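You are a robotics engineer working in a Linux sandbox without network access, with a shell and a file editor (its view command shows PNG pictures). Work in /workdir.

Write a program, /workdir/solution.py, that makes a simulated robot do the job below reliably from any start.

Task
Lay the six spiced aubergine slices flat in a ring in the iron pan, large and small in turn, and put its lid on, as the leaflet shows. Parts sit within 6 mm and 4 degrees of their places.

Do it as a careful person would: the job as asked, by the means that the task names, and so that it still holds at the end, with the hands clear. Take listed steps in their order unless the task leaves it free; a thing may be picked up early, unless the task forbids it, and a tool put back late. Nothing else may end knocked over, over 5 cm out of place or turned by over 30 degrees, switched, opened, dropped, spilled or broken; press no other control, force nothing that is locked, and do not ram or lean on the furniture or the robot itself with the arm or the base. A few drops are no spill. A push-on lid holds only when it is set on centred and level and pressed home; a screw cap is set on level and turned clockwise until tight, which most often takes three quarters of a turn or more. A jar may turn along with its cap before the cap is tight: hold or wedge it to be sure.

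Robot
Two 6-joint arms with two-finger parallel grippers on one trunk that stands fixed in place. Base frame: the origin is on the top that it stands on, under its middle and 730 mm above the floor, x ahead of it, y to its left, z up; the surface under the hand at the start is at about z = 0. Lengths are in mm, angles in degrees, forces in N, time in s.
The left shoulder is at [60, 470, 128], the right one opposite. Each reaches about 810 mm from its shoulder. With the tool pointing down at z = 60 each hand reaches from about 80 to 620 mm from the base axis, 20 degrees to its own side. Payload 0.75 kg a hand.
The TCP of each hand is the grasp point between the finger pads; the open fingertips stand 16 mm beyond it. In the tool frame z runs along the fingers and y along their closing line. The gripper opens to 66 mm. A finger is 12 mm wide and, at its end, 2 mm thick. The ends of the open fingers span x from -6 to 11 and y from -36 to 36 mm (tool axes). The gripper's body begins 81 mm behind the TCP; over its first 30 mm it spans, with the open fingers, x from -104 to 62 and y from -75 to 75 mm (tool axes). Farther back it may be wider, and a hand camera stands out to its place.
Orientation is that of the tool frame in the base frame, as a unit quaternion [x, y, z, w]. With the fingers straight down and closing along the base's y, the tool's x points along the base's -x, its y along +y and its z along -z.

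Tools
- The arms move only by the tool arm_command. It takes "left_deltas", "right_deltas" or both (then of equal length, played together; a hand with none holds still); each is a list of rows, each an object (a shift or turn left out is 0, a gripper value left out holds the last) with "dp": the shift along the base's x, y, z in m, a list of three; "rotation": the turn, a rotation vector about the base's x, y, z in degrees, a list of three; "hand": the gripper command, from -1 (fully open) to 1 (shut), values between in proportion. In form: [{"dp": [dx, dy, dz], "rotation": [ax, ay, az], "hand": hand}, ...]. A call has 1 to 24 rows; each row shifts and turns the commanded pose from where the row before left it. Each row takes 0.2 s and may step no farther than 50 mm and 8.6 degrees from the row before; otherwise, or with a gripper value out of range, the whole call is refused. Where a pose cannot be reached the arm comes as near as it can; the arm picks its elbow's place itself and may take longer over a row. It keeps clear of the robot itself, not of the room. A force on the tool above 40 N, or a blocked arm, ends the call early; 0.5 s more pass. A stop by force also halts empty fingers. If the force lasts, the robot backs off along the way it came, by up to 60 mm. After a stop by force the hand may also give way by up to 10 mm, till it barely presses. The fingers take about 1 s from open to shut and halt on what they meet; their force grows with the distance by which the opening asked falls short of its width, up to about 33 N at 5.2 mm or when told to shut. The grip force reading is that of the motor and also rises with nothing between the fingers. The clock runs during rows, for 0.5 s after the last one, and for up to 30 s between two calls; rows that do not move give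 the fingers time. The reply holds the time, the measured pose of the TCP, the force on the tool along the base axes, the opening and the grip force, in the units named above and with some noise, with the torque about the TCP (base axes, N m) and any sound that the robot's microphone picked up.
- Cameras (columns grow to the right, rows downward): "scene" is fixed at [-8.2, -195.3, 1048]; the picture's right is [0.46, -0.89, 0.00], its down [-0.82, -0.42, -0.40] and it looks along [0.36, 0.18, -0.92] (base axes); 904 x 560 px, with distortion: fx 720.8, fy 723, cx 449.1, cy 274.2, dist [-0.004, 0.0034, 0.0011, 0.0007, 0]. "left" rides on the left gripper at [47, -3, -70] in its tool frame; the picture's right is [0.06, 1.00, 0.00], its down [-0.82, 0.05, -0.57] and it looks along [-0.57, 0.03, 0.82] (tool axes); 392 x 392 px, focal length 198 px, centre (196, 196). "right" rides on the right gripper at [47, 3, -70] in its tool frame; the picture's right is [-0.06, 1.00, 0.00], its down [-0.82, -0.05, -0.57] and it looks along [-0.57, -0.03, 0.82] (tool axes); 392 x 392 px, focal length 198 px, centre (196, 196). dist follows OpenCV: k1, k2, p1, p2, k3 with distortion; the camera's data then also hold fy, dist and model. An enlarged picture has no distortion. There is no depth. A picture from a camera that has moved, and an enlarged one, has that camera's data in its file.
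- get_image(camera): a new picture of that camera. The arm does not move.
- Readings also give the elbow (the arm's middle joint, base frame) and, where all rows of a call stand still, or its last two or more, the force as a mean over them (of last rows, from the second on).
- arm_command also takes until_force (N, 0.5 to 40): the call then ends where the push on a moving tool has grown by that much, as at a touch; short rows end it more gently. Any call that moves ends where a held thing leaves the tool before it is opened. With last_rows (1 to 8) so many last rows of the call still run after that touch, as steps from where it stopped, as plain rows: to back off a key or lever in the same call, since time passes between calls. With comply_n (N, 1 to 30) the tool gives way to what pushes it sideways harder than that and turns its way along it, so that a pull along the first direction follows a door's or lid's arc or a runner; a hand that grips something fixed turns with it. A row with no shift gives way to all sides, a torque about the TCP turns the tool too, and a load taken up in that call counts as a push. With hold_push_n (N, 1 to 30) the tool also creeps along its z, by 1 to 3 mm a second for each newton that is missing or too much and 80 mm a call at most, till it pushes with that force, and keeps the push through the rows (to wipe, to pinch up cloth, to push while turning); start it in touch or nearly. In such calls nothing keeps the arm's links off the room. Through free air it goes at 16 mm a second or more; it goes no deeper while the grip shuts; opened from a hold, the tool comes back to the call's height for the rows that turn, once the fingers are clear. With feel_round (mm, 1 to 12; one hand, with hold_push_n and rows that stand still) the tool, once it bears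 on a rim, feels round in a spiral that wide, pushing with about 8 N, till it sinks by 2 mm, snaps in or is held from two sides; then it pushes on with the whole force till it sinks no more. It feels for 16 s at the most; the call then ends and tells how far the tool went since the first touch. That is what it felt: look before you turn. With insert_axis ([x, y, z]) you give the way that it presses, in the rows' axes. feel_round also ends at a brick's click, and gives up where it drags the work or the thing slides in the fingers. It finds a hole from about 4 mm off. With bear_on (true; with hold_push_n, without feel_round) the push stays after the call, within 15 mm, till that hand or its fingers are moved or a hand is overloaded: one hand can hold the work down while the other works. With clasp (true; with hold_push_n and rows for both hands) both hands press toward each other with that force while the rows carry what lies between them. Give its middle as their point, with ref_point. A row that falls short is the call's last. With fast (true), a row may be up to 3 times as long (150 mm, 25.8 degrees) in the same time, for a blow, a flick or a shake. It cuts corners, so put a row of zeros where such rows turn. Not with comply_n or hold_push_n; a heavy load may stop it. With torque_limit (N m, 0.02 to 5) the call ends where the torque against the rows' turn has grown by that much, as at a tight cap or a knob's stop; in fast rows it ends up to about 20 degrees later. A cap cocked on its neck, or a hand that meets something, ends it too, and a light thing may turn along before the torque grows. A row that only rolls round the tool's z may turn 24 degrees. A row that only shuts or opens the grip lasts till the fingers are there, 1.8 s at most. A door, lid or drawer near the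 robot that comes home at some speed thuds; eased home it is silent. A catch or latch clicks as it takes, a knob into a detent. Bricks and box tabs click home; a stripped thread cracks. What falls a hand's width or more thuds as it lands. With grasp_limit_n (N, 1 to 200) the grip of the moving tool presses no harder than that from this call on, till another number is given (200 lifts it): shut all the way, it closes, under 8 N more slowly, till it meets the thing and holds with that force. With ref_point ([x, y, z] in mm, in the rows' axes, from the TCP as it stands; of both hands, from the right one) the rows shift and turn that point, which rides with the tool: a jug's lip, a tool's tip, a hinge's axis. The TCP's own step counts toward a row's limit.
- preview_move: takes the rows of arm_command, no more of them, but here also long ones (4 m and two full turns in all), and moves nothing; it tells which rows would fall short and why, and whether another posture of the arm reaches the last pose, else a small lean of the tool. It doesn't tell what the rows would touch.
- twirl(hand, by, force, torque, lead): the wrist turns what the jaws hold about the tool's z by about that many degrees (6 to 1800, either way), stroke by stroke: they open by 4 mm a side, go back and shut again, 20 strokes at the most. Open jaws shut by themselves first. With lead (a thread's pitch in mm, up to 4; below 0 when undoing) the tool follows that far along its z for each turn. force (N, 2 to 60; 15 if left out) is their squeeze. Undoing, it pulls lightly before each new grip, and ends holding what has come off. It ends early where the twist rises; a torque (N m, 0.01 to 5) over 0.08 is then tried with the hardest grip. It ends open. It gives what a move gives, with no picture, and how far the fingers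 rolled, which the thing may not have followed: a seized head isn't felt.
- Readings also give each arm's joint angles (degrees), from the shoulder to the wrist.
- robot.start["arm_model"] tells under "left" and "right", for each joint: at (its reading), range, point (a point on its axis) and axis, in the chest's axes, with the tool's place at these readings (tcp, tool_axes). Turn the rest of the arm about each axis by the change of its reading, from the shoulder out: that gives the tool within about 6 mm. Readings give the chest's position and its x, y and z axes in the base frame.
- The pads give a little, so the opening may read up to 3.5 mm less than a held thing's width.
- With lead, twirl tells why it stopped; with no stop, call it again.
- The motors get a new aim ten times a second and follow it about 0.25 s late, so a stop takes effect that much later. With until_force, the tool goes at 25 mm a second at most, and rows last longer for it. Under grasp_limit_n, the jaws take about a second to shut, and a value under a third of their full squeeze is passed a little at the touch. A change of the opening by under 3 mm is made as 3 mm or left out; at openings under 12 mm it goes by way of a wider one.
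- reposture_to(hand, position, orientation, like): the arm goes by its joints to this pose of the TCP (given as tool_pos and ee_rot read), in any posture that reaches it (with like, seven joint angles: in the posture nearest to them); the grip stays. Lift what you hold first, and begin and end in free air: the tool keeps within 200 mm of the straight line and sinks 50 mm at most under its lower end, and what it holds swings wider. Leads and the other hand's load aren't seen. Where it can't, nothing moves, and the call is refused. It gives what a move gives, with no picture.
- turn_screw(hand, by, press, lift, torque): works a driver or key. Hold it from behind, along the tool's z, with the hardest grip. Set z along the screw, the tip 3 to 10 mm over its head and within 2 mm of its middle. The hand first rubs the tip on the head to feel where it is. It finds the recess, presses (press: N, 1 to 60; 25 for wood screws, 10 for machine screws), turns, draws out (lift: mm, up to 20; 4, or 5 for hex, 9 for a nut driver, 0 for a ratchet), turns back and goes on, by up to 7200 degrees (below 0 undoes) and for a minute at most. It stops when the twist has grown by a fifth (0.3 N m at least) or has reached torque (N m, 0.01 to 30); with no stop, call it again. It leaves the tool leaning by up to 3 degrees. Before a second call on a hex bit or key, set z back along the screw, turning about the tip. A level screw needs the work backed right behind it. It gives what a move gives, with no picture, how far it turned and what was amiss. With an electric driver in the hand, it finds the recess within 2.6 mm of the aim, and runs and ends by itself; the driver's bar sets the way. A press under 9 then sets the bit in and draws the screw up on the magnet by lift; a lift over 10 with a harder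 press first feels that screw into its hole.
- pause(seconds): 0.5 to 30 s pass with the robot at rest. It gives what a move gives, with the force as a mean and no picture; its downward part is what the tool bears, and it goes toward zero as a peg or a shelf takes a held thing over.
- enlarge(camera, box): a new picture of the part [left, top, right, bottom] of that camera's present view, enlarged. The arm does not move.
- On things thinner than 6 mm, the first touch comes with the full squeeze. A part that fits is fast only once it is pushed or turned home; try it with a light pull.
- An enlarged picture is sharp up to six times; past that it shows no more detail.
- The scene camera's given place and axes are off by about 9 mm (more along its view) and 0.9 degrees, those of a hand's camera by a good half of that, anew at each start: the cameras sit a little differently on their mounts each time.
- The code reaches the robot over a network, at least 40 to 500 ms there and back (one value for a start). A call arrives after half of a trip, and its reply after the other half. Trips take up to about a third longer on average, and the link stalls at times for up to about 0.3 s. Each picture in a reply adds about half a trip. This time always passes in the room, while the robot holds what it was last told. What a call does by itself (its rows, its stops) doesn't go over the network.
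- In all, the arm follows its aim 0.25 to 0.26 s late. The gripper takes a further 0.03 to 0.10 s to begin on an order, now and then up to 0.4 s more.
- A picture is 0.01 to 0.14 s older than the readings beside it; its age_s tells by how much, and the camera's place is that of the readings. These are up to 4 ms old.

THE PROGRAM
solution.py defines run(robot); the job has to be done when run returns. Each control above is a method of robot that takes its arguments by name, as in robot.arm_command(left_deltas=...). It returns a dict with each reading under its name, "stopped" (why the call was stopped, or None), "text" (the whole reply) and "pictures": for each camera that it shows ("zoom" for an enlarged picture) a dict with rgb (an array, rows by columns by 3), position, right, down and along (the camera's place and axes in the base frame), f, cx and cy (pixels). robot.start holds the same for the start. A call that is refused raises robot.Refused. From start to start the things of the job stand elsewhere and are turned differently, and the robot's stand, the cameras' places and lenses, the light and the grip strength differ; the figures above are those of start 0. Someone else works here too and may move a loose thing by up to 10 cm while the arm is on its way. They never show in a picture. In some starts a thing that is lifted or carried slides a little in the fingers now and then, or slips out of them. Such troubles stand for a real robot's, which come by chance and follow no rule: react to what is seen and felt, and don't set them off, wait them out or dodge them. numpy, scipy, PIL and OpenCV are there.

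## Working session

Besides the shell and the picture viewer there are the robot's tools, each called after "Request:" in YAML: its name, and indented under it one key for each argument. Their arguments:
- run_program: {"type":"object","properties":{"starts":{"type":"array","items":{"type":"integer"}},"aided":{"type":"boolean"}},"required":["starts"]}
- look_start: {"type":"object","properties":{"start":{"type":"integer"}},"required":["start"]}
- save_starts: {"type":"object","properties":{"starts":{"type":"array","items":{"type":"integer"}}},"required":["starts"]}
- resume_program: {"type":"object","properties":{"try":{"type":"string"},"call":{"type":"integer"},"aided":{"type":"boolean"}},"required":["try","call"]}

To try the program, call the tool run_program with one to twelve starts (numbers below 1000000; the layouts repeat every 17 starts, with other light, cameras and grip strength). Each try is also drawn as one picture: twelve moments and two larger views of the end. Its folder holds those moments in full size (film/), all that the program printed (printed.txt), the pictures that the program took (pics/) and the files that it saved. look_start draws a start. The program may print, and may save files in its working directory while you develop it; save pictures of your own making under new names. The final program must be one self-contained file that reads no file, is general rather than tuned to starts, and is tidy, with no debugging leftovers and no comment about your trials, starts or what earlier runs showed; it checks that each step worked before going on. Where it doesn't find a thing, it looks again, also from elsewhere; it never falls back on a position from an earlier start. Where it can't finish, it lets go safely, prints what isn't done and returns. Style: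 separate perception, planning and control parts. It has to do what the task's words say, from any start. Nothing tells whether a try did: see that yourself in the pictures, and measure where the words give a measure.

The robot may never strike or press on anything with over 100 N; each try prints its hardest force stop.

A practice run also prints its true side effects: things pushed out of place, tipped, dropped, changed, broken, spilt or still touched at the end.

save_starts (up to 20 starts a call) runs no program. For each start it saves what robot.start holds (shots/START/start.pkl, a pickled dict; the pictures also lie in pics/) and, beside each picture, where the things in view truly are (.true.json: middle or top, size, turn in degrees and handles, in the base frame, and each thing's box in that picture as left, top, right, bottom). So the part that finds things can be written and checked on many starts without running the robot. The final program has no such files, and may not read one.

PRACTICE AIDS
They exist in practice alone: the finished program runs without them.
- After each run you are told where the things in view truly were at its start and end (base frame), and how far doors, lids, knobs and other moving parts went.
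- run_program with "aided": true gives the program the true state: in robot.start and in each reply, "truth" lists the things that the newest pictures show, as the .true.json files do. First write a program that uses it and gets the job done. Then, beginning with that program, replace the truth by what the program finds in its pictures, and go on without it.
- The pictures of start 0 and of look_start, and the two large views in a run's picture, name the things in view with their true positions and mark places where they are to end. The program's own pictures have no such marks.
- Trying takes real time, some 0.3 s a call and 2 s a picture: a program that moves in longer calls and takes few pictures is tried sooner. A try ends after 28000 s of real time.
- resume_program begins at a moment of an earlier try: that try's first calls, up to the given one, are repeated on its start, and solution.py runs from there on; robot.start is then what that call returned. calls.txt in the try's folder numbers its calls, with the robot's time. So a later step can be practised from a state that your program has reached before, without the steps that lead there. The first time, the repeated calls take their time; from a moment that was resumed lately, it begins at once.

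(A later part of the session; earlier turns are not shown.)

```bash
cd /workdir; cat build.sh; wc -l src/*.py; cat src/p1.py src/p2.py
```

```text
#!/bin/sh
cd /workdir; cat src/p1.py src/p2.py src/p3.py src/p4.py src/p5.py src/p6.py > src/core.py
if [ "$1" = final ]; then cp src/core.py solution.py; else cat src/core.py src/dev.py > solution.py; fi
python3 -m py_compile solution.py && wc -l solution.py
  1622 src/core.py
    71 src/dev.py
   132 src/p1.py
   458 src/p2.py
   390 src/p3.py
   189 src/p4.py
   241 src/p5.py
   212 src/p6.py
  3315 total
"""Lay six aubergine slices in a ring in the iron pan and put the lid on.

The arms' own readings are off by millimetres and degrees, so every picture of
a hand camera refines one estimate of both the things' poses and the arms'
errors. Moves are planned and carried out in that estimate.

Lengths are in mm. Poses are 4 x 4 matrices in the base frame. Angles are in
radians unless they are multiplied by DEG.
"""
from collections import namedtuple
from itertools import product

import cv2
import numpy as np
from scipy.ndimage import gaussian_filter1d, map_coordinates
from scipy.spatial.transform import Rotation

DEG = np.pi / 180
UP = np.array([0.0, 0.0, 1.0])
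SIDES = {"left": 1, "right": -1}
SLICE_COUNT = 6
BOARD_TOP = 12.0
FULL_OPENING = 66.0
# The work lies this side of the leaflet, whose printed slices must not count.
FARTHEST_AHEAD = 555.0


class Trouble(Exception):
    """A step did not work out."""


# ---------------------------------------------------------------------------
# Geometry and kinematics
# ---------------------------------------------------------------------------

def spin(vector):
    """The rotation matrix of a rotation vector."""
    return cv2.Rodrigues(np.array(vector, float))[0]


def spin_vector(matrix):
    return Rotation.from_matrix(matrix).as_rotvec()


def frame(position, axes=np.eye(3)):
    pose = np.eye(4)
    pose[:3, :3], pose[:3, 3] = axes, position
    return pose


def transform(pose, points):
    return np.asarray(points) @ pose[:3, :3].T + pose[:3, 3]


def inverse(pose):
    return frame(-pose[:3, 3] @ pose[:3, :3], pose[:3, :3].T)


def raised(pose, height):
    return frame(height * UP) @ pose


def gap_between(start, end):
    """The shift and the rotation vector that lead from one pose to another."""
    return end[:3, 3] - start[:3, 3], spin_vector(end[:3, :3] @ start[:3, :3].T)


def norm(vectors):
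    return np.linalg.norm(vectors, axis=-1)


def unit(vectors):
    return vectors / np.maximum(norm(vectors), 1e-9)[..., None]


def nearest_rotation(columns):
    u, _, vt = np.linalg.svd(np.transpose(columns))
    return u @ vt


def spokes(count):
    """Level unit vectors, evenly spread round the vertical."""
    angles = np.arange(count) * 2 * np.pi / count
    return np.stack([np.cos(angles), np.sin(angles), np.zeros(count)], axis=1)


def tool_axes(heading, lean):
    """Fingers down, leaning toward the heading and closing level, across it."""
    return spin(heading * UP) @ spin([0, np.pi - lean, 0])


class Chain:
    """Forward and inverse kinematics of one arm."""

    def __init__(self, model, chest):
        self.moving = [j for j, (low, high) in enumerate(model["range"]) if high > low]
        self.home = np.array(model["at"])[self.moving] * DEG
        self.limits = np.array(model["range"])[self.moving] * DEG
        self.axes = unit(np.array(model["axis"])[self.moving])
        self.points = np.array(model["point"])[self.moving] + chest
        self.tool = frame(np.add(model["tcp"], chest), nearest_rotation(model["tool_axes"]))
        self.shoulder = self.points[1]

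    def links(self, joints):
        """The tool's pose, each joint's axis and a point on each axis."""
        turn, shift = np.eye(3), np.zeros(3)
        axes, points = np.empty((6, 3)), np.empty((6, 3))
        for j, angle in enumerate(joints - self.home):
            axes[j], points[j] = turn @ self.axes[j], turn @ self.points[j] + shift
            turn = turn @ spin(self.axes[j] * angle)
            shift = points[j] - turn @ self.points[j]
        return frame(shift, turn) @ self.tool, axes, points

    def pose(self, joints):
        return self.links(joints)[0]

    def solve(self, pose, seed):
        """The joint angles near the seed that give the pose, or None."""
        joints = np.array(seed, float)
        for _ in range(30):
            tool, axes, points = self.links(joints)
            shift, turn = gap_between(tool, pose)
            error = np.r_[shift, 200 * turn]
            if norm(error) < 0.02:
                within = (joints > self.limits[:, 0]) & (joints < self.limits[:, 1])
                return joints if within.all() else None
            jacobian = np.hstack([np.cross(axes, tool[:3, 3] - points), 200 * axes]).T
            step = np.linalg.solve(jacobian.T @ jacobian + 10 * np.eye(6), jacobian.T @ error)
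            joints += step * min(1.0, 0.4 / np.abs(step).max())
        return None


# ---------------------------------------------------------------------------
# Perception: the shapes of the things
# ---------------------------------------------------------------------------

# A stretch of visible edge in a thing's own frame. The picture's layer of that
# name falls off along `outward`; `rough` is how far (mm) the real edge strays.
Outline = namedtuple("Outline", "layer points tangents outward rough")


def circle(layer, radius, height, count, rough, keep=slice(None)):
    outward = spokes(count)[keep]
    return Outline(layer, outward * radius + height * UP, np.cross(UP, outward), outward, rough)


def cylinder_distance(points, radius, bottom, top):
    """The signed distance of points from a cylinder round the z axis."""
    radial = norm(points[..., :2]) - radius
    axial = np.maximum(bottom - points[..., 2], points[..., 2] - top)
    outside = np.hypot(np.maximum(radial, 0), np.maximum(axial, 0))
    return outside + np.minimum(np.maximum(radial, axial), 0)


class Thing:
    """Something whose pose is estimated.

    Its seven parameters are x, y, z, two tilts, the yaw and how much wider
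    than its nominal outline it is. Each kind tells its outlines as seen from
    an eye, the distance of points from it, and the doubt about its parameters
    when it has just been found.
    """

    # How far it may shift or turn unnoticed between two pictures.
    WANDER = np.array([0.15, 0.15, 0.02, 0, 0, 0, 0])

    def __init__(self):
        self.in_view = False
        self.held_by = None
        self.frozen_tool = None

    def trust(self):
        """How much its edges weigh in a fit."""
        return 1.0

    def demands(self):
        """The least share of its outline to be in sight, and of that to be found."""
        return 0.3, 0.65

    @staticmethod
    def pose_at(params):
        return frame(params[:3], spin([params[3], params[4], 0]) @ spin(params[5] * UP))

    @staticmethod
    def params_at(pose, wider):
        normal = pose[:3, 2]
        tilt = unit(np.cross(UP, normal)) * np.arccos(np.clip(normal[2], -1, 1))
        yaw = spin_vector(spin(tilt).T @ pose[:3, :3])[2]
        return np.r_[pose[:3, 3], tilt[:2], yaw, wider]


class Slice(Thing):
    """An aubergine slice; its origin is its middle."""

    HALF_HEIGHT = 9.0
    RADIUS = {"large": 27.4, "small": 21.6}

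    def __init__(self, size, stray):
        super().__init__()
        self.size, self.radius, self.stray = size, self.RADIUS[size], stray

    def doubt(self):
        """A slice that has strayed may lie on anything, and aslant."""
        height, tilt = (8.0, 10 * DEG) if self.stray else (2.0, 1 * DEG)
        return np.array([30, 30, height, tilt, tilt, 1e-3, 0.4])

    def outlines(self, eye):
        return [circle("yellow", self.radius, self.HALF_HEIGHT, 40, 1.2)]

    def distance(self, points):
        return cylinder_distance(points, self.radius + 0.5, -self.HALF_HEIGHT, self.HALF_HEIGHT)


class Pan(Thing):
    """The iron pan; its origin is the middle of its floor, its handles lie along y."""

    FLOOR = BOARD_TOP + 3.0
    FLOOR_RADIUS, RIM_RADIUS, RIM_HEIGHT, DEPTH = 98.7, 122.5, 45.7, 47.0
    LID_SEAT = 48.0
    WALL_SLOPE = 24 * DEG
    HANDLE_REACH, HANDLE_HALF_WIDTH, HANDLE_HEIGHT, HANDLE_TUBE = 152.2, 29.9, 38.7, 4.0

    def __init__(self):
        super().__init__()
        self.handles_found = False
        self.covered = False

    def doubt(self):
        return np.array([50, 50, 0.5, 0.1 * DEG, 0.1 * DEG, 3 * DEG, 0.1])

    def demands(self):
        return (0.08, 0.65) if self.handles_found else (0.3, 0.7)

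    def outlines(self, eye):
        outward = spokes(120)
        sight = unit(eye - outward * self.FLOOR_RADIUS)
        wall = UP * np.sin(self.WALL_SLOPE) - outward * np.cos(self.WALL_SLOPE)
        inside_shows = (sight * wall).sum(axis=1) > 0.05
        lines = [circle("oil", self.FLOOR_RADIUS, 0.2, 120, 0.8, inside_shows)]
        if not self.covered:
            lines.append(circle("dark", self.RIM_RADIUS, self.RIM_HEIGHT, 120, 0.5, inside_shows))
        if self.handles_found:
            lines.append(self.handle_outline(eye))
        return lines

    def handle_outline(self, eye):
        legs = [(x * self.HANDLE_HALF_WIDTH, y) for x in (-1, 1) for y in (129, 133, 137)]
        bar = [(x, self.HANDLE_REACH) for x in np.linspace(-16, 16, 5)]
        middles = np.array([(x, end * y, self.HANDLE_HEIGHT)
                            for end in (-1, 1) for x, y in legs + bar])
        tangents = np.array(([(0.0, 1, 0)] * len(legs) + [(1.0, 0, 0)] * len(bar)) * 2)
        across = unit(np.cross(tangents, middles - eye))
        outward = np.vstack([across, -across])
        points = np.tile(middles, (2, 1)) + self.HANDLE_TUBE * outward
        return Outline("dark", points, np.tile(tangents, (2, 1)), outward, 0.3)

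    def distance(self, points):
        radial, height = norm(points[..., :2]), points[..., 2]
        to_wall = ((self.FLOOR_RADIUS - radial) * np.cos(self.WALL_SLOPE)
                   + height * np.sin(self.WALL_SLOPE))
        body = np.maximum(cylinder_distance(points, self.RIM_RADIUS, -3, self.DEPTH), to_wall)
        beyond = np.abs(points - [0, 0, self.HANDLE_HEIGHT]) - self.HANDLE_TUBE
        beyond -= [self.HANDLE_HALF_WIDTH, self.HANDLE_REACH, 0]
        handles = np.maximum(norm(np.maximum(beyond, 0)), self.RIM_RADIUS - 3 - radial)
        return np.minimum(body, handles)


class Lid(Thing):
    """The glass lid; its origin is the middle of the underside of its steel flange."""

    LIP, RADIUS, INNER_RADIUS, FLANGE = 8.0, 125.5, 112.5, 2.6
    KNOB_RADIUS, KNOB_BOTTOM, KNOB_TOP = 19.5, 34.6, 51.7

    def __init__(self, on_pan):
        super().__init__()
        self.on_pan = on_pan

    def doubt(self):
        height, tilt = (0.2, 0.05 * DEG) if self.on_pan else (5.0, 3 * DEG)
        return np.array([50, 50, height, tilt, tilt, 1e-3, 0.1])

    def trust(self):
        return 0.3 if self.on_pan else 1.0

    def demands(self):
        return (0.6, 0.62) if self.on_pan else (0.3, 0.7)

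    def outlines(self, eye):
        """The black knob shows on light ground, the flange's inner edge on the dark pan."""
        outer = circle("steel", self.RADIUS, self.FLANGE, 120, 0.7)
        if self.on_pan:
            return [outer, circle("black", self.INNER_RADIUS, 0, 120, 2.0)]
        side_shows = spokes(48) @ eye > self.KNOB_RADIUS
        return [outer, circle("dark", self.KNOB_RADIUS, self.KNOB_TOP, 48, 0.4, ~side_shows),
                circle("dark", self.KNOB_RADIUS, self.KNOB_BOTTOM, 48, 0.6, side_shows)]

    def distance(self, points):
        knob = cylinder_distance(points, self.KNOB_RADIUS, self.KNOB_BOTTOM - 12, self.KNOB_TOP + 2)
        ring = cylinder_distance(points, self.RADIUS, -self.LIP, self.FLANGE + 2)
        return np.minimum(knob, np.maximum(ring, self.INNER_RADIUS - norm(points[..., :2])))


class Fingers(Thing):
    """The two fingers at some opening, in tool axes about a given origin."""

    # One finger's outline as its camera sees it; y counts from the pad's face.
    CORNERS = np.array([[19.0, 24.8, -37.3], [8.03, 2.01, 16], [8.03, 0, 16], [-1.68, 0, 16],
                        [-21.1, 5.34, -38], [-24, 8, -55], [0, 70, -45], [18, 70, -37]])

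    def __init__(self, opening, origin):
        super().__init__()
        self.corners = [(self.CORNERS + [0, opening / 2, 0]) * [1, side, 1] - origin
                        for side in (-1, 1)]

    def outlines(self, eye):
        lines = []
        for corners, side in zip(self.corners, (-1, 1)):
            for first, shares in ((0, np.linspace(0.31, 0.96, 24)), (2, np.linspace(0.25, 0.75, 5)),
                                  (3, np.linspace(0.05, 0.9, 24))):
                along = corners[first + 1] - corners[first]
                points = corners[first] + np.outer(shares, along)
                outward = unit(np.cross(points - eye, along)) * side
                lines.append(Outline("dark", points, np.tile(unit(along), (len(shares), 1)),
                                     outward, 0.0))
        return lines


# ---------------------------------------------------------------------------
# Perception: measuring in pictures
# ---------------------------------------------------------------------------

class Picture:
    """One picture of a hand camera, split into layers that bring out edges."""

    LEAST_CONTRAST = {"yellow": 3.0, "dark": 3.0, "black": 3.0, "oil": 1.5, "steel": 3.0}

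    def __init__(self, shot):
        self.focal = np.array([shot["f"], shot.get("fy", shot["f"])])
        self.centre = np.array([shot["cx"], shot["cy"]])
        self.read_camera = frame(shot["position"], nearest_rotation(
            [shot["right"], shot["down"], shot["along"]]))
        red, green, blue = cv2.split(np.asarray(shot["rgb"], np.float32))
        warm = (red + green) / 2
        self.grey = (red + green + blue) / 3
        self.yellowness = np.maximum(warm - blue, 0)
        self.chroma = cv2.GaussianBlur((warm - blue) / (warm + blue + 10), (0, 0), 1)
        self.layers = {"yellow": 8 * np.sqrt(self.yellowness), "oil": 100 * self.chroma,
                       "dark": -16 * np.sqrt(self.grey + 4), "steel": 16 * np.sqrt(self.grey + 4),
                       "black": -40 * np.log(self.grey + 6)}
        self.free = np.ones(self.grey.shape, np.float32)
        self.free[[0, -1]] = self.free[:, [0, -1]] = 0

    def project(self, camera, points):
        local = transform(inverse(camera), points)
        pixels = self.centre + self.focal * local[..., :2] / np.maximum(local[..., 2:], 1)
        return np.where(local[..., 2:] > 1, pixels, -1e4)

    def cast(self, camera, pixels, height):
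        """Where the rays through some pixels meet a level plane."""
        flat = (pixels - self.centre) / self.focal
        rays = np.concatenate([flat, np.ones_like(flat[..., :1])], axis=-1) @ camera[:3, :3].T
        return camera[:3, 3] + rays * (height - camera[2, 3]) / np.minimum(rays[..., 2:], -1e-3)

    @staticmethod
    def sample(layer, pixels):
        where = [pixels[..., 1] - 0.5, pixels[..., 0] - 0.5]
        return map_coordinates(layer, where, order=1, mode="nearest")

    def shows(self, pixels):
        return self.sample(self.free, pixels) > 0.99

    def cover(self, polygon, margin=4):
        """Mark a part of the picture as hidden."""
        polygon = np.round(polygon).astype(np.int32)
        cv2.fillPoly(self.free, [polygon], 0)
        cv2.polylines(self.free, [polygon], True, 0, 2 * margin)

    def find_edges(self, layer, pixels, normals, window):
        """The best edge along each normal, and whether it is a clear one."""
        offsets = np.arange(-window - 2, window + 2.01, 0.5)
        track = pixels[:, None] + offsets[:, None] * normals[:, None]
        slope = -2 * gaussian_filter1d(self.sample(self.layers[layer], track), 1.6, order=1)
        slope = (np.abs(slope) if layer == "steel" else slope) * self.shows(track)
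        slope, offsets = slope[:, 3:-3], offsets[3:-3]
        before, peak, after, offsets = slope[:, :-2], slope[:, 1:-1], slope[:, 2:], offsets[1:-1]
        if layer == "steel":
            # The ring is lighter or darker than its ground and has several
            # edges side by side, of which the outermost is wanted.
            score = np.minimum(peak, 6) * np.exp(0.3 * offsets / window)
        else:
            score = peak * np.exp(-0.5 * (offsets / window) ** 2)
        score *= (peak >= np.maximum(before, after)) & (before * after > 0)
        best = np.arange(len(pixels)), score.argmax(axis=1)
        fine = 0.5 * (before - after)[best] / np.minimum((before - 2 * peak + after)[best], -1e-6)
        marks = pixels + (offsets[best[1]] + 0.5 * np.clip(fine, -1, 1))[:, None] * normals
        return marks, (score[best] > 0) & (peak[best] > self.LEAST_CONTRAST[layer])


class Sighting:
    """The edges of one thing in one picture, and the parameters that fit them."""

    # Less of an outline than this can confirm a place, but not show that the thing has moved.
    GLIMPSE = 0.3

    def __init__(self, picture, camera, thing, guess, spread, hidden=None):
        self.picture, self.camera, self.thing = picture, camera, thing
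        self.params, self.seen, self.match = np.array(guess, float), 0.0, 0.0
        stiffness = np.linalg.inv(spread)
        for window in self.windows(spread):
            if not self.measure(window, hidden):
                return
            for _ in range(2):
                errors, slopes = self.weighted(self.camera, self.params, max(2.0, window / 2))
                self.params -= np.linalg.solve(
                    slopes.T @ slopes + stiffness,
                    slopes.T @ errors + stiffness @ (self.params - guess))
        self.clear &= np.abs(self.residuals(camera, self.params)[0]) < 1.2 * self.noise
        self.seen, self.match = len(self.clear) / self.total, self.clear.mean()
        if self.seen < self.GLIMPSE and (self.params - guess) @ stiffness @ (self.params - guess) > 9:
            self.match = 0.0

    def convincing(self):
        least_seen, least_match = self.thing.demands()
        return self.seen > least_seen and self.match > least_match

    def windows(self, spread):
        """Search widths in pixels, from what the uncertainty calls for down to the finest."""
        scale = self.picture.focal[0] / max(norm(self.params[:3] - self.camera[:3, 3]), 90)
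        widest = 2.5 * scale * np.sqrt(np.diag(spread)[:3].max())
        return [5.0 * k for k in (4, 3, 2) if widest > 5 * (k - 1)] + [6.0, 4.0, 3.0]

    def measure(self, window, hidden):
        picture, pose = self.picture, Thing.pose_at(self.params)
        view = inverse(pose) @ self.camera
        parts, self.total = [], 0
        for line in self.thing.outlines(view[:3, 3]):
            self.total += len(line.points)
            points = line.points + self.params[6] * line.outward
            pixels = picture.project(view, points)
            keep = picture.shows(pixels)
            if hidden and keep.any():
                keep[keep] = ~hidden(transform(pose, points[keep]))
            if not keep.any():
                continue
            points, pixels, outward = points[keep], pixels[keep], line.outward[keep]
            along = picture.project(view, points + 0.1 * line.tangents[keep]) - pixels
            away = picture.project(view, points + 0.1 * outward) - pixels
            normals = unit(along[:, ::-1] * [1, -1])
            normals *= np.sign((normals * away).sum(axis=1))[:, None]
            marks, clear = picture.find_edges(line.layer, pixels, normals, window)
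            noise = np.hypot(1.0, line.rough * picture.focal[0] / norm(points - view[:3, 3]))
            parts.append((line.points[keep], outward, marks, normals, noise, clear))
        if sum(len(part[0]) for part in parts) < 8:
            return False
        self.points, self.outward, self.marks, self.normals, self.noise, self.clear = map(
            np.concatenate, zip(*parts))
        return True

    def residuals(self, camera, params):
        """Each edge's distance (pixels) from the outline and its slope by the parameters."""
        pose = Thing.pose_at(params)
        points = transform(pose, self.points + params[6] * self.outward)
        errors = ((self.picture.project(camera, points) - self.marks) * self.normals).sum(axis=1)
        local = transform(inverse(camera), points)
        lateral = self.normals * self.picture.focal / local[:, 2:]
        deep = -(lateral * local[:, :2]).sum(axis=1) / local[:, 2]
        by_shift = np.c_[lateral, deep] @ camera[:3, :3].T
        by_turn = np.cross(points - params[:3], by_shift)
        by_width = (by_shift * (self.outward @ pose[:3, :3].T)).sum(axis=1)
        return errors, np.c_[by_shift, by_turn, by_width]

    def weighted(self, camera, params, tolerance):
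        errors, slopes = self.residuals(camera, params)
        weights = self.thing.trust() * self.clear / np.hypot(self.noise, errors / tolerance)
        return errors * weights, slopes * weights[:, None]


def blob_borders(picture, layer, levels, least_area):
    """The unhidden border pixels of all regions where a layer tops each level."""
    for level in levels:
        mask = ((layer > level) & (picture.free > 0)).astype(np.uint8)
        for contour in cv2.findContours(mask, cv2.RETR_LIST, cv2.CHAIN_APPROX_NONE)[0]:
            if cv2.contourArea(contour, True) < -least_area:
                pixels = contour[:, 0] + 0.5
                beside = pixels[:, None] + [(2, 0), (-2, 0), (0, 2), (0, -2)]
                pixels = pixels[picture.shows(beside).all(axis=1)]
                if len(pixels) >= 20:
                    yield pixels


def fit_circle(points):
    """Centre and radius of a level circle through most of the points, and their scatter."""
    weights, design = np.ones(len(points)), np.c_[2 * points[:, :2], np.ones(len(points))]
    for _ in range(4):
        centre = np.linalg.lstsq(design * weights[:, None],
                                 (points[:, :2] ** 2).sum(axis=1) * weights, rcond=None)[0][:2]
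        radii = norm(points[:, :2] - centre)
        radius = np.median(radii)
        weights = 1 / (1 + ((radii - radius) / 2) ** 2)
    return centre, radius, np.percentile(np.abs(radii - radius), 80)


def find_discs(picture, camera, layer, levels, height, smallest, largest):
    """Round blobs at some height as (centre, radius), the roundest first."""
    found = []
    for pixels in blob_borders(picture, layer, levels, 100):
        points = picture.cast(camera, pixels, height)
        centre, radius, scatter = fit_circle(points)
        bearings = np.arctan2(*(points[:, :2] - centre).T)
        arc = np.count_nonzero(np.histogram(bearings, 24, (-np.pi, np.pi))[0]) / 24
        if smallest < radius < largest and scatter < 0.13 * radius and arc > 0.45:
            found.append((scatter / radius / arc, np.r_[centre, height], radius))
    discs = []
    for _, centre, radius in sorted(found, key=lambda disc: disc[0]):
        if all(norm(centre - other) > radius for other, _ in discs):
            discs.append((centre, radius))
    return discs


def find_slices(picture, camera, height):
    """The slices in a picture as (middle, size), given the height of their middles."""
    layer = cv2.GaussianBlur(picture.yellowness, (0, 0), 1)
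    levels, top = (50, 62, 76, 92, 110, 130), height + Slice.HALF_HEIGHT
    found = []
    for centre, radius in find_discs(picture, camera, layer, levels, top, 17, 34):
        face = picture.project(camera, centre + 0.6 * radius * spokes(16))
        face = face[picture.shows(face)]
        vivid = len(face) and np.median(picture.sample(picture.chroma, face)) > 0.45
        if vivid and centre[0] < FARTHEST_AHEAD:
            size = min(Slice.RADIUS, key=lambda name: abs(Slice.RADIUS[name] - radius))
            found.append((centre - Slice.HALF_HEIGHT * UP, size))
    return found


def find_lids(picture, camera, height):
    """Places where the lid may be, going by dark blobs of its knob's size."""
    layer = -cv2.GaussianBlur(picture.grey, (0, 0), 1)
    knob, places = (Lid.KNOB_BOTTOM + Lid.KNOB_TOP) / 2, []
    for pixels in blob_borders(picture, layer, (-120, -90, -65, -45, -30, -20), 100):
        points = picture.cast(camera, pixels, height + knob)[:, :2].astype(np.float32)
        centre, sides, _ = cv2.minAreaRect(points)
        place = np.r_[centre, height]
        if 33 < min(sides) < 54 and max(sides) < 80 and all(norm(place - p) > 4 for p in places):
            places.append(place)
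    return places[:5]


def find_pans(picture, camera):
    """Places where the pan may be: a dark ring with brighter ground round it."""
    cell, height = 4.0, Pan.FLOOR + Pan.RIM_HEIGHT
    steps = np.arange(-130, 131) * cell
    ground = np.stack(np.broadcast_arrays(steps + camera[0, 3], (steps + camera[1, 3])[:, None],
                                          height), axis=-1)
    pixels = picture.project(camera, ground)
    valid = picture.shows(pixels).astype(np.float32)
    light = np.log(picture.sample(picture.grey, pixels) + 10) * valid
    radii = np.hypot(*np.mgrid[-45:46, -45:46]) * cell / Pan.RIM_RADIUS

    def band(inner, outer):
        kernel = ((radii > inner) & (radii < outer)).astype(np.float32)
        count = cv2.filter2D(valid, -1, kernel, borderType=cv2.BORDER_CONSTANT)
        total = cv2.filter2D(light, -1, kernel, borderType=cv2.BORDER_CONSTANT)
        return total / np.maximum(count, 1), count / kernel.sum()

    places = []
    for scale in (1.0, 0.93, 1.08):
        wall, wall_share = band(0.82 * scale, 0.98 * scale)
        round_it, round_share = band(1.02 * scale, 1.2 * scale)
        score = (round_it - wall) * np.minimum(np.minimum(wall_share, round_share), 0.5)
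        if score.max() > 0.2:
            places.append((score.max(), ground.reshape(-1, 3)[score.argmax()]))
    return [place - Pan.RIM_HEIGHT * UP for _, place in sorted(places, key=lambda p: -p[0])]


def find_handles(picture, camera, centre, near):
    """The pan's yaw, of its two alike the one nearer to a given yaw, or None."""
    pan, scores = Pan(), []
    yaws = near + np.arange(-90, 90, 1.0) * DEG
    for yaw in yaws:
        view = inverse(frame(centre, spin(yaw * UP))) @ camera
        line = pan.handle_outline(view[:3, 3])
        inner, outer = (picture.project(view, line.points + k * line.outward) for k in (-3.5, 3.5))
        step = picture.sample(picture.layers["dark"], inner) - picture.sample(
            picture.layers["dark"], outer)
        step = (step * picture.shows(inner) * picture.shows(outer)).reshape(2, -1)
        scores.append(np.clip(step.min(axis=0) / 40, -0.5, 1).sum())
    scores = gaussian_filter1d(np.array(scores), 1.5, mode="wrap")
    return yaws[scores.argmax()] if scores.max() > 5 else None
```

```bash
cd /workdir; cat src/p3.py src/p4.py
```

```text
# ---------------------------------------------------------------------------
# Perception: one estimate of the things and of the arms' errors
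# ---------------------------------------------------------------------------

class Belief:
    """A Gaussian over several blocks of numbers, each with an owner."""

    def __init__(self):
        self.mean, self.cov, self.index = np.zeros(0), np.zeros((0, 0)), {}

    def __getitem__(self, owner):
        return self.mean[self.index[owner]]

    def put(self, owner, mean, sigma):
        """Start a block afresh, independent of all the others."""
        if owner in self.index:
            self.drop(owner)
        self.index[owner] = len(self.mean) + np.arange(len(mean))
        self.mean = np.r_[self.mean, mean]
        self.cov = np.pad(self.cov, (0, len(mean)))
        self.loosen(owner, sigma)

    def drop(self, owner):
        keep = np.ones(len(self.mean), bool)
        keep[self.index.pop(owner)] = False
        self.mean, self.cov = self.mean[keep], self.cov[np.ix_(keep, keep)]
        self.index = {other: np.cumsum(keep)[old] - 1 for other, old in self.index.items()}

    def loosen(self, owner, sigma, fade=1.0):
        """Let a block fade toward zero and grow less certain."""
        factor, index = np.ones(len(self.mean)), self.index[owner]
        factor[index] = fade
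        self.mean, self.cov = self.mean * factor, self.cov * np.outer(factor, factor)
        self.cov[index, index] += np.square(sigma)


class ArmErrors:
    """How an arm's true pose and its camera's true place differ from the readings.

    Its parameters are six lasting and six drifting joint offsets, the sag of
    shoulder and elbow, and a shift of the whole arm.
    """

    DRIFT = np.r_[np.zeros(6), np.array([0.12, 0.2, 0.2, 0.35, 0.35, 0.35]) * DEG, np.zeros(5)]
    SIGMA = np.r_[np.array([1.5, 2, 2, 3.5, 3.5, 3.5]) * DEG, DRIFT[6:12], DEG, DEG, 2, 2, 2]
    LOAD = np.r_[0, 0.7 * DEG, 0.7 * DEG, 0.7 * DEG, DEG, 0.3 * DEG, np.zeros(11)]

    def __init__(self, chain, read_tool, read_camera):
        self.chain = chain
        self.read_mount = inverse(read_tool) @ read_camera
        self.mount, self.mount_match = self.read_mount, 0.0
        self.last_joints = chain.home

    def mixing(self, joints):
        """The matrix that turns the parameters into joint offsets."""
        points = self.chain.links(joints)[2]
        sag = np.zeros((6, 5))
        sag[1, 0] = norm((points[4] - points[1])[:2]) / 500 - 0.8
        sag[2, 1] = norm((points[4] - points[2])[:2]) / 300 - 0.9
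        return np.hstack([np.eye(6), np.eye(6), sag])

    def tool(self, joints, params):
        return frame(params[-3:]) @ self.chain.pose(joints + self.mixing(joints) @ params)

    def joints_for(self, tool, params, seed):
        """The joint readings at which the tool truly has a pose, or None."""
        joints = self.chain.solve(frame(-params[-3:]) @ tool, seed)
        return None if joints is None else joints - self.mixing(joints) @ params

    def leverage(self, joints, params, point):
        """How a point fixed to the tool shifts and turns with the parameters."""
        mixing = self.mixing(joints)
        _, axes, points = self.chain.links(joints + mixing @ params)
        leverage = np.hstack([np.cross(axes, point - points), axes]).T @ mixing
        leverage[:3, -3:] = np.eye(3)
        return leverage

    def calibrate(self, picture, opening):
        """Find the camera's place on the gripper from its view of the fingers."""
        origin = self.read_mount[:3, 3]
        spread = np.diag(np.r_[[5.0] * 3, [0.35 * DEG] * 3, 0.01] ** 2)
        camera, fingers = frame(-origin) @ self.read_mount, Fingers(opening, origin)

        def fit(shift):
            return Sighting(picture, camera, fingers, np.r_[shift, np.zeros(4)], spread)

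        sightings = [fit(shift) for shift in product((-10.0, 0.0, 10.0), repeat=3)]
        sighting = fit(max(sightings, key=lambda s: s.match * s.seen).params[:3])
        if sighting.match > self.mount_match:
            self.mount = frame(origin) @ inverse(Thing.pose_at(sighting.params)) @ camera
            self.mount_match = sighting.match


class Scene:
    """What is known of the things and the arms, kept up to date from pictures."""

    # Doubt about a thing's parameters once it is gripped, and what a fit may add to it.
    HELD = np.array([2, 1.5, 1.5, 1.5 * DEG, 1.5 * DEG, 1e-3, 0.15])
    SLACK = np.array([2.5, 2.5, 1.0, 0.5 * DEG, 0.5 * DEG, 1.0 * DEG, 0.1])
    SLICE_HEIGHT = BOARD_TOP + 3.5 + Slice.HALF_HEIGHT
    # Of the pan's two alike yaws, the ring is laid out by the one nearer to this.
    PAN_YAW = -107 * DEG

    def __init__(self, errors):
        self.errors, self.belief = errors, Belief()
        self.slices, self.pan, self.lid = [], None, None
        self.lid_wanted = self.all_slices_found = False
        for side in errors:
            self.belief.put(side, np.zeros(len(ArmErrors.SIGMA)), ArmErrors.SIGMA)

    def things(self):
        return [thing for thing in [self.pan, self.lid] + self.slices if thing]

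    def pose(self, thing):
        return Thing.pose_at(self.belief[thing])

    def place(self, thing):
        return self.belief[thing][:3]

    def tool(self, side, joints):
        return self.errors[side].tool(joints, self.belief[side])

    def joints_for(self, side, tool, seed):
        return self.errors[side].joints_for(tool, self.belief[side], seed)

    def in_hand(self, thing):
        """A held thing's pose in the tool frame."""
        return inverse(thing.frozen_tool) @ self.pose(thing)

    def present_pose(self, thing, joints):
        """A thing's pose, given the joint angles of the arm that may be holding it."""
        if thing.held_by:
            return self.tool(thing.held_by, joints) @ self.in_hand(thing)
        return self.pose(thing)

    def clearance(self, points, but=()):
        """Each point's distance from the nearest thing at rest."""
        least = np.full(points.shape[:-1], np.inf)
        for thing in self.things():
            if thing not in but and not thing.held_by:
                least = np.minimum(least, thing.distance(transform(inverse(self.pose(thing)), points)))
        return least

    def add(self, thing, place, yaw=0.0):
        self.belief.put(thing, np.r_[place, 0, 0, yaw, 0], thing.doubt())
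        return thing

    def forget(self, thing):
        self.belief.drop(thing)
        self.slices = [other for other in self.slices if other is not thing]
        self.pan = None if thing is self.pan else self.pan
        self.lid = None if thing is self.lid else self.lid

    def merge_doubles(self):
        """Of two slices that are believed to lie in one place, keep the one known longer."""
        resting = [thing for thing in self.slices if not thing.held_by]
        places = [self.place(thing) for thing in resting]
        for k, thing in enumerate(resting):
            if any(norm(place - places[k]) < 1.5 * Slice.HALF_HEIGHT for place in places[:k]):
                self.forget(thing)
        self.all_slices_found |= len(self.slices) >= SLICE_COUNT

    def attach(self, thing, side, joints):
        """From now on the thing's pose counts from the tool's present pose."""
        thing.held_by, thing.frozen_tool = side, self.tool(side, joints)
        self.belief.put(thing, self.belief[thing], self.HELD)

    def detach(self, thing, joints, height):
        """The thing now rests level where the hand is, with its origin at a height."""
        place = self.present_pose(thing, joints)[:2, 3]
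        if thing is self.lid:
            thing.on_pan = height > Pan.FLOOR + Pan.DEPTH / 2
        else:
            thing.stray = False
        self.belief.put(thing, np.r_[place, height, 0, 0, 0, self.belief[thing][6]],
                        np.minimum(thing.doubt(), [4, 4, 1, 1, 1, 1, 1]))
        thing.held_by = thing.frozen_tool = None

    def observe(self, side, shot, joints, opening):
        """Take in a picture of one hand's camera."""
        errors, picture = self.errors[side], Picture(shot)
        joints = errors.chain.solve(picture.read_camera @ inverse(errors.read_mount), joints)
        fade = np.exp(-0.05 - norm(joints - errors.last_joints) / (40 * DEG))
        errors.last_joints = joints
        self.belief.loosen(side, errors.DRIFT * np.sqrt(1 - fade ** 2), np.where(errors.DRIFT, fade, 1))
        for thing in self.things():
            self.belief.loosen(thing, thing.WANDER)
            thing.in_view = False
        for corners in Fingers(opening, 0).corners:
            picture.cover(picture.project(errors.mount, corners))
        View(self, side, joints, picture).read()


class View:
    """Finds the things in one picture and folds what it measures into the scene."""

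    # Things seen at a flatter angle than this are passed over.
    LEAST_STEEPNESS = 33 * DEG

    def __init__(self, scene, side, joints, picture):
        self.scene, self.belief, self.picture = scene, scene.belief, picture
        self.side, self.joints, self.errors = side, joints, scene.errors[side]
        self.held = next((thing for thing in scene.things() if thing.held_by == side), None)

    def read(self):
        if isinstance(self.held, Slice):
            self.read_held_slice()
        self.fuse(self.read_lid())
        self.fuse(self.read_pan())
        self.read_handles()
        self.fuse(self.read_slices())
        self.scene.merge_doubles()

    def camera(self, thing=None, mean=None):
        if thing and thing.held_by:
            return thing.frozen_tool @ self.errors.mount
        params = (self.belief.mean if mean is None else mean)[self.belief.index[self.side]]
        return self.errors.tool(self.joints, params) @ self.errors.mount

    def faces(self, place):
        return unit(self.camera()[:3, 3] - place)[2] > np.sin(self.LEAST_STEEPNESS)

    def leverage(self, thing, mean):
        """How a thing's pose, as the camera sees it, changes with all that is estimated."""
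        own, arm = self.belief.index[thing], self.belief.index[self.side]
        leverage = np.zeros((7, len(mean)))
        leverage[:, own] = np.eye(7)
        if not thing.held_by:
            leverage[:6, arm] = -self.errors.leverage(self.joints, mean[arm], mean[own[:3]])
        return leverage

    def spread(self, thing):
        """The covariance of a thing's pose as the camera sees it."""
        leverage = self.leverage(thing, self.belief.mean)
        return leverage @ self.belief.cov @ leverage.T

    def hidden(self, points, but):
        """Which points lie behind things other than some."""
        eye = self.camera()[:3, 3]
        shares = np.arange(3.0, 130, 4)[:, None] / norm(eye - points)[:, None, None]
        rays = points[:, None] + np.minimum(shares, 0.8) * (eye - points)[:, None]
        least = self.scene.clearance(rays, but)
        if self.held:
            held = self.scene.present_pose(self.held, self.joints)
            least = np.minimum(least, self.held.distance(transform(inverse(held), rays)))
        return least.min(axis=1) < 2.5

    def sight(self, thing, place=None, former=None):
        """Fit a thing's outline, starting from where it is believed to be or from a place."""
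        guess, spread = self.belief[thing], self.spread(thing) + np.diag(Scene.SLACK ** 2)
        if place is not None:
            guess[:2] = place[:2]
            spread[:2], spread[:, :2] = 0, 0
            spread[[0, 1], [0, 1]] = (4.0 if isinstance(thing, Slice) else 12.0) ** 2
        but = [thing, former, self.scene.pan if isinstance(thing, Lid) and thing.on_pan else None]
        hidden = None if thing.held_by else lambda points: self.hidden(points, but)
        return Sighting(self.picture, self.camera(thing), thing, guess, spread, hidden)

    def best(self, sightings):
        return max(filter(Sighting.convincing, sightings), key=lambda s: s.match, default=None)

    def jumped(self, sighting):
        """Whether a thing is farther from its believed place than doubt can account for."""
        shift = (sighting.params - self.belief[sighting.thing])[:2]
        spread = self.spread(sighting.thing)[:2, :2] + 0.5 ** 2 * np.eye(2)
        return sighting.seen >= Sighting.GLIMPSE and shift @ np.linalg.solve(spread, shift) > 12

    def fuse(self, sightings):
        """Update the belief; a thing that does not fit in is taken to have been moved."""
        if not sightings:
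            return
        belief, mean = self.belief, self.belief.mean.copy()
        for sighting in sightings:
            sighting.thing.in_view = True
            if sighting.thing.held_by or self.jumped(sighting):
                index = belief.index[sighting.thing][:5 if sighting.thing.held_by else 2]
                mean[index] = sighting.params[:len(index)]
        jumps = np.square(mean - belief.mean)
        for tolerance in (30, 10, 3, 3, 3, 3, 3):
            stiffness = np.linalg.inv(belief.cov + np.diag(jumps))
            hessian, gradient = stiffness.copy(), stiffness @ (mean - belief.mean)
            for sighting in sightings:
                thing = sighting.thing
                errors, slopes = sighting.weighted(
                    self.camera(thing, mean), mean[belief.index[thing]], tolerance)
                slopes = slopes @ self.leverage(thing, mean)
                hessian += slopes.T @ slopes
                gradient += slopes.T @ errors
            mean -= np.linalg.solve(hessian, gradient)
            jumps = np.square(jumps * (stiffness @ (mean - belief.mean))) / 3
        belief.mean, belief.cov = mean, np.linalg.inv(hessian)

    def read_held_slice(self):
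        sighting = self.sight(self.held)
        if sighting.seen > 0.2 and sighting.match > 0.5:
            self.fuse([sighting])
        rims = [circle("", self.held.radius, k * Slice.HALF_HEIGHT, 24, 0).points for k in (-1, 1)]
        view = inverse(self.scene.in_hand(self.held)) @ self.errors.mount
        pixels = self.picture.project(view, np.vstack(rims)).astype(np.float32)
        self.picture.cover(cv2.convexHull(pixels)[:, 0], 6)

    def read_pan(self):
        scene, pan = self.scene, self.scene.pan
        if pan and scene.lid:
            apart = scene.present_pose(scene.lid, self.joints)[:3, 3] - scene.place(pan)
            pan.covered = norm(apart[:2]) < Pan.RIM_RADIUS + Lid.INNER_RADIUS
        sighting = pan and self.faces(scene.place(pan)) and self.best([self.sight(pan)])
        if not sighting and not (pan and pan.covered and not self.held):
            sighting = self.find_pan()
        if sighting and norm((sighting.params - self.belief[sighting.thing])[:2]) > 6:
            sighting.thing.handles_found &= not self.jumped(sighting)
        return [sighting] if sighting else []

    def find_pan(self):
        """Seek the pan anywhere in the picture, whichever way it is turned."""
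        scene = self.scene
        places = list(filter(self.faces, find_pans(self.picture, self.camera())))
        if not places:
            return None
        pan = scene.pan or scene.add(Pan(), places[0], Scene.PAN_YAW)
        before, pan.handles_found, pan.covered = (pan.handles_found, pan.covered), False, False
        sighting = self.best([self.sight(pan, place) for place in places])
        if sighting:
            scene.pan = pan
        elif scene.pan:
            pan.handles_found, pan.covered = before
        else:
            scene.forget(pan)
        return sighting

    def read_handles(self):
        pan = self.scene.pan
        if pan and pan.in_view and not pan.handles_found:
            params = self.belief[pan]
            yaw = find_handles(self.picture, self.camera(), params[:3], params[5])
            if yaw is not None:
                pan.handles_found = True
                self.belief.mean[self.belief.index[pan][5]] = yaw
                self.belief.loosen(pan, np.eye(7)[5] * 2 * DEG)

    def read_lid(self):
        scene, lid = self.scene, self.scene.lid
        if not scene.lid_wanted or lid and lid.held_by:
            return []
        sighting = lid and self.faces(scene.place(lid)) and self.best([self.sight(lid)])
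        sighting = sighting or self.find_lid()
        return [sighting] if sighting else []

    def find_lid(self):
        """Seek the lid anywhere in the picture; what is found replaces what was believed."""
        scene, former = self.scene, self.scene.lid
        places = find_lids(self.picture, self.camera(), BOARD_TOP + Lid.LIP)
        candidates = [(Lid(on_pan=False), place) for place in places]
        if scene.pan and scene.pan.covered:
            candidates.append((Lid(on_pan=True), scene.place(scene.pan) + Pan.LID_SEAT * UP))
        candidates = [scene.add(lid, place) for lid, place in candidates if self.faces(place)]
        sighting = self.best([self.sight(lid, scene.place(lid), former) for lid in candidates])
        if sighting:
            candidates.remove(sighting.thing)
            candidates += [former] if former else []
            scene.lid = sighting.thing
        for lid in candidates:
            scene.forget(lid)
        return sighting

    def read_slices(self):
        scene, places = self.scene, {}
        known = [thing for thing in scene.slices if not thing.held_by]
        for place, size in find_slices(self.picture, self.camera(), Scene.SLICE_HEIGHT):
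            near = [thing for thing in known if norm((scene.place(thing) - place)[:2]) < 22]
            if not self.faces(place):
                continue
            if near and near[0].size != size:
                known.remove(near[0])
                scene.forget(near.pop(0))
            if not near:
                near = [scene.add(Slice(size, scene.all_slices_found), place)]
                scene.slices += near
            places[near[0]] = place
        sightings = []
        for thing in list(scene.slices):
            if not thing.held_by and (thing in places or self.faces(scene.place(thing))):
                sighting = self.sight(thing, places.get(thing))
                if sighting.convincing():
                    sightings.append(sighting)
                elif thing not in known or sighting.seen > 0.6 and sighting.match < 0.4:
                    scene.forget(thing)
        return sightings


# ---------------------------------------------------------------------------
# Planning
# ---------------------------------------------------------------------------

RING_RADIUS = 64.0

# How a kind of thing is handled: where it is pinched above its origin, the
# grip force, and how high the hand comes in. Taking and laying go in stages:
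# after a look, the hand goes to a height above the end, to within a distance.
Handling = namedtuple("Handling", "pinch_height force hover taking laying")
HANDLING = {Slice: Handling(2.0, 4.0, 70.0, ((22, 1.8), (0, 1.8)), ((26, 1.8), (4, 1.3))),
            Lid: Handling(42.0, 200.0, 70.0, ((32, 3.0), (0, 1.5)), ((20, 2.0), (11, 1.5)))}

Slot = namedtuple("Slot", "size bearing")
SLOTS = ([Slot("large", k * 120 * DEG) for k in range(3)]
         + [Slot("small", (k * 120 + 60) * DEG) for k in range(3)])


def slot_place(scene, slot):
    local = spin(slot.bearing * UP) @ [RING_RADIUS, 0, Slice.HALF_HEIGHT]
    return transform(scene.pose(scene.pan), local)


def lid_place(scene):
    return scene.place(scene.pan) + Pan.LID_SEAT * UP


def miss(scene, thing, place):
    """How far a thing lies from a place; far, unless it lies flat and at that height."""
    params = scene.belief[thing]
    if thing.held_by or abs(params[2] - place[2]) > 5 or norm(params[3:5]) > 12 * DEG:
        return np.inf
    return norm(params[:2] - place[:2])


def occupant(scene, slot, tolerance):
    """The slice that fills a slot, or None."""
    place = slot_place(scene, slot)
    return next((thing for thing in scene.slices
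                 if thing.size == slot.size and miss(scene, thing, place) < tolerance), None)


def confirmed(scene, thing):
    """Whether the last picture bore out where a thing is.

    From close by, too little shows of the pan and of a lid on it; then the
    slices in their slots stand in for them.
    """
    if thing is scene.pan or thing is scene.lid and thing.on_pan:
        placed = [occupant(scene, slot, 8.0) for slot in SLOTS]
        return thing.in_view or sum(other.in_view for other in placed if other) >= 2
    return thing.in_view


def gripped_width(thing):
    return 2 * (thing.radius if isinstance(thing, Slice) else Lid.KNOB_RADIUS)


def taking_opening(scene, thing):
    """Wide where there is room, narrow between the slices in the pan."""
    crowded = isinstance(thing, Slice) and in_pan(scene, thing)
    return min(FULL_OPENING, gripped_width(thing) + (8 if crowded else 20))


def leaving_opening(thing):
    return gripped_width(thing) + (6 if isinstance(thing, Slice) else 20)


def in_pan(scene, thing):
    return norm((scene.place(thing) - scene.place(scene.pan))[:2]) < Pan.RIM_RADIUS


def gripper_points(opening):
    """Points on the fingers, the camera and the gripper's body, in the tool frame."""
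    fingers = [(x, side * (opening / 2 + y), 16 - back)
               for back in (0, 4, 8, 13, 20, 28, 36, 45, 55, 68, 82)
               for x in np.linspace(-2 - 0.36 * back, 8 + 0.21 * back, 3)
               for y in (0, 2 + 0.43 * back) for side in (-1, 1)]
    camera = [(47 + x, y, -59) for x in (-11, 0, 11) for y in (-13, 0, 13)]
    body = [(x, y, -81) for x in np.linspace(-104, 62, 9) for y in np.linspace(-75, 75, 9)]
    return np.array(fingers + camera + body)


class Planner:
    """Chooses poses for one hand that it reaches with ease and that leave room round it."""

    PINCH = np.array([3.0, 0.0, 10.0])
    LEANS = np.array([0, 9, 17, 25]) * DEG
    JOINT_MARGIN = np.array([10, 10, 33, 10, 10, 10]) * DEG
    WANTED_ROOM = 9.0

    def __init__(self, scene, side):
        self.scene, self.side, self.chain = scene, side, scene.errors[side].chain

    def bearing(self, place):
        return np.arctan2(*(place - self.chain.shoulder)[1::-1])

    def distance(self, place):
        return norm((place - self.chain.shoulder)[:2])

    def posture_cost(self, tool):
        joints = self.scene.joints_for(self.side, tool, self.chain.home)
        if joints is None:
            return np.inf
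        margin = np.abs(joints[:, None] - self.chain.limits).min(axis=1)
        elbow = self.chain.links(joints)[2][2]
        jutting = SIDES[self.side] * (elbow - self.chain.shoulder)[1]
        if (margin < 0.55 * self.JOINT_MARGIN).any() or jutting > 40 or joints[4] < 15 * DEG:
            return np.inf
        cramped = np.maximum(self.JOINT_MARGIN - margin, 0) / (4 * DEG)
        return ((cramped ** 2).sum() + (max(jutting - 10, 0) / 8) ** 2
                + (joints[5] / (50 * DEG)) ** 2 + (joints[3] / (25 * DEG)) ** 2)

    def crowding_cost(self, tool, opening, thing=None):
        points = transform(tool, gripper_points(opening))
        room = self.scene.clearance(points, but=[thing]).min()
        if room < -2:
            return np.inf
        return (max(self.WANTED_ROOM - room, 0) ** 2 / 2
                + (max(points[:, 0].max() - FARTHEST_AHEAD + 15, 0) / 10) ** 2)

    def cost(self, tool, opening, thing):
        """The cost of a pose at a thing, together with that of coming in from above."""
        cost = self.crowding_cost(tool, opening, thing)
        for height in (HANDLING[type(thing)].hover * 0.8, 0):
            if cost < np.inf:
                cost += self.posture_cost(raised(tool, height)) / 2
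        return cost

    def grip(self, thing, heading, lean):
        """The tool's pose in a thing's frame when it is pinched."""
        pinch = HANDLING[type(thing)].pinch_height * UP
        return frame(pinch, tool_axes(heading, lean)) @ frame(-self.PINCH)

    def best_grip(self, thing, pose, opening, lean):
        """(cost, grip) for a thing that lies at a pose."""
        grips = [self.grip(thing, self.bearing(pose[:3, 3]) + turn * DEG, lean)
                 for turn in range(-90, 91, 10)]
        return min(((self.cost(pose @ grip, opening, thing), grip) for grip in grips),
                   key=lambda option: option[0])

    def taking(self, thing, lean):
        return self.best_grip(thing, self.scene.pose(thing), taking_opening(self.scene, thing), lean)

    def transfer(self, things, place):
        """Which of some things to take to a place and with what lean, or None.

        A thing stays level only if the hand leans the same at both ends.
        """
        options = []
        for lean in self.LEANS:
            laying = min(self.best_grip(thing, frame(place), leaving_opening(thing), lean)[0]
                         for thing in things[:1])
            options += [(laying + self.taking(thing, lean)[0] + (lean / (15 * DEG)) ** 2, thing, lean)
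                        for thing in things if laying < np.inf]
        cost, thing, lean = min(options, key=lambda option: option[0], default=(np.inf, None, 0))
        return (thing, lean) if cost < np.inf else None

    def laying_turn(self, thing, place):
        """By how much to turn a held thing about the vertical to set it down at a place."""
        grip = inverse(self.scene.in_hand(thing))
        heading = np.arctan2(-grip[0, 1], grip[1, 1])
        turns = self.bearing(place) - heading + np.arange(-90, 91, 5) * DEG
        costs = [self.cost(frame(place, spin(turn * UP)) @ grip, leaving_opening(thing), thing)
                 for turn in turns]
        if min(costs) == np.inf:
            raise Trouble("there is no room to set it down")
        return turns[np.argmin(costs)]

    def viewpoint(self, place, distance, turn):
        """A pose from which the camera sees a place just above the fingertips, or None."""
        sight = np.array([-np.sin(23 * DEG), 0, np.cos(23 * DEG)])
        aim = self.scene.errors[self.side].mount[:3, 3] + distance * sight
        options = []
        for lean in (0, 12, 24, -12, -24):
            for aside in (0, -20, 20, -45, 45):
                axes = tool_axes(self.bearing(place) + turn + aside * DEG, lean * DEG)
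                tool = frame(place - axes @ aim, axes)
                cost = self.posture_cost(tool) + self.crowding_cost(tool, FULL_OPENING)
                options.append((cost + (lean / 12) ** 2 + (aside / 12) ** 2, tool))
        cost, tool = min(options, key=lambda option: option[0])
        return tool if cost < np.inf else None

    def rest(self, turn=0.0):
        """A pose above the hand's own end of the table."""
        place = self.chain.shoulder * [1, 0.85, 0] + [330, 0, 210]
        return frame(place, tool_axes(self.bearing(place) + turn, 0))
```

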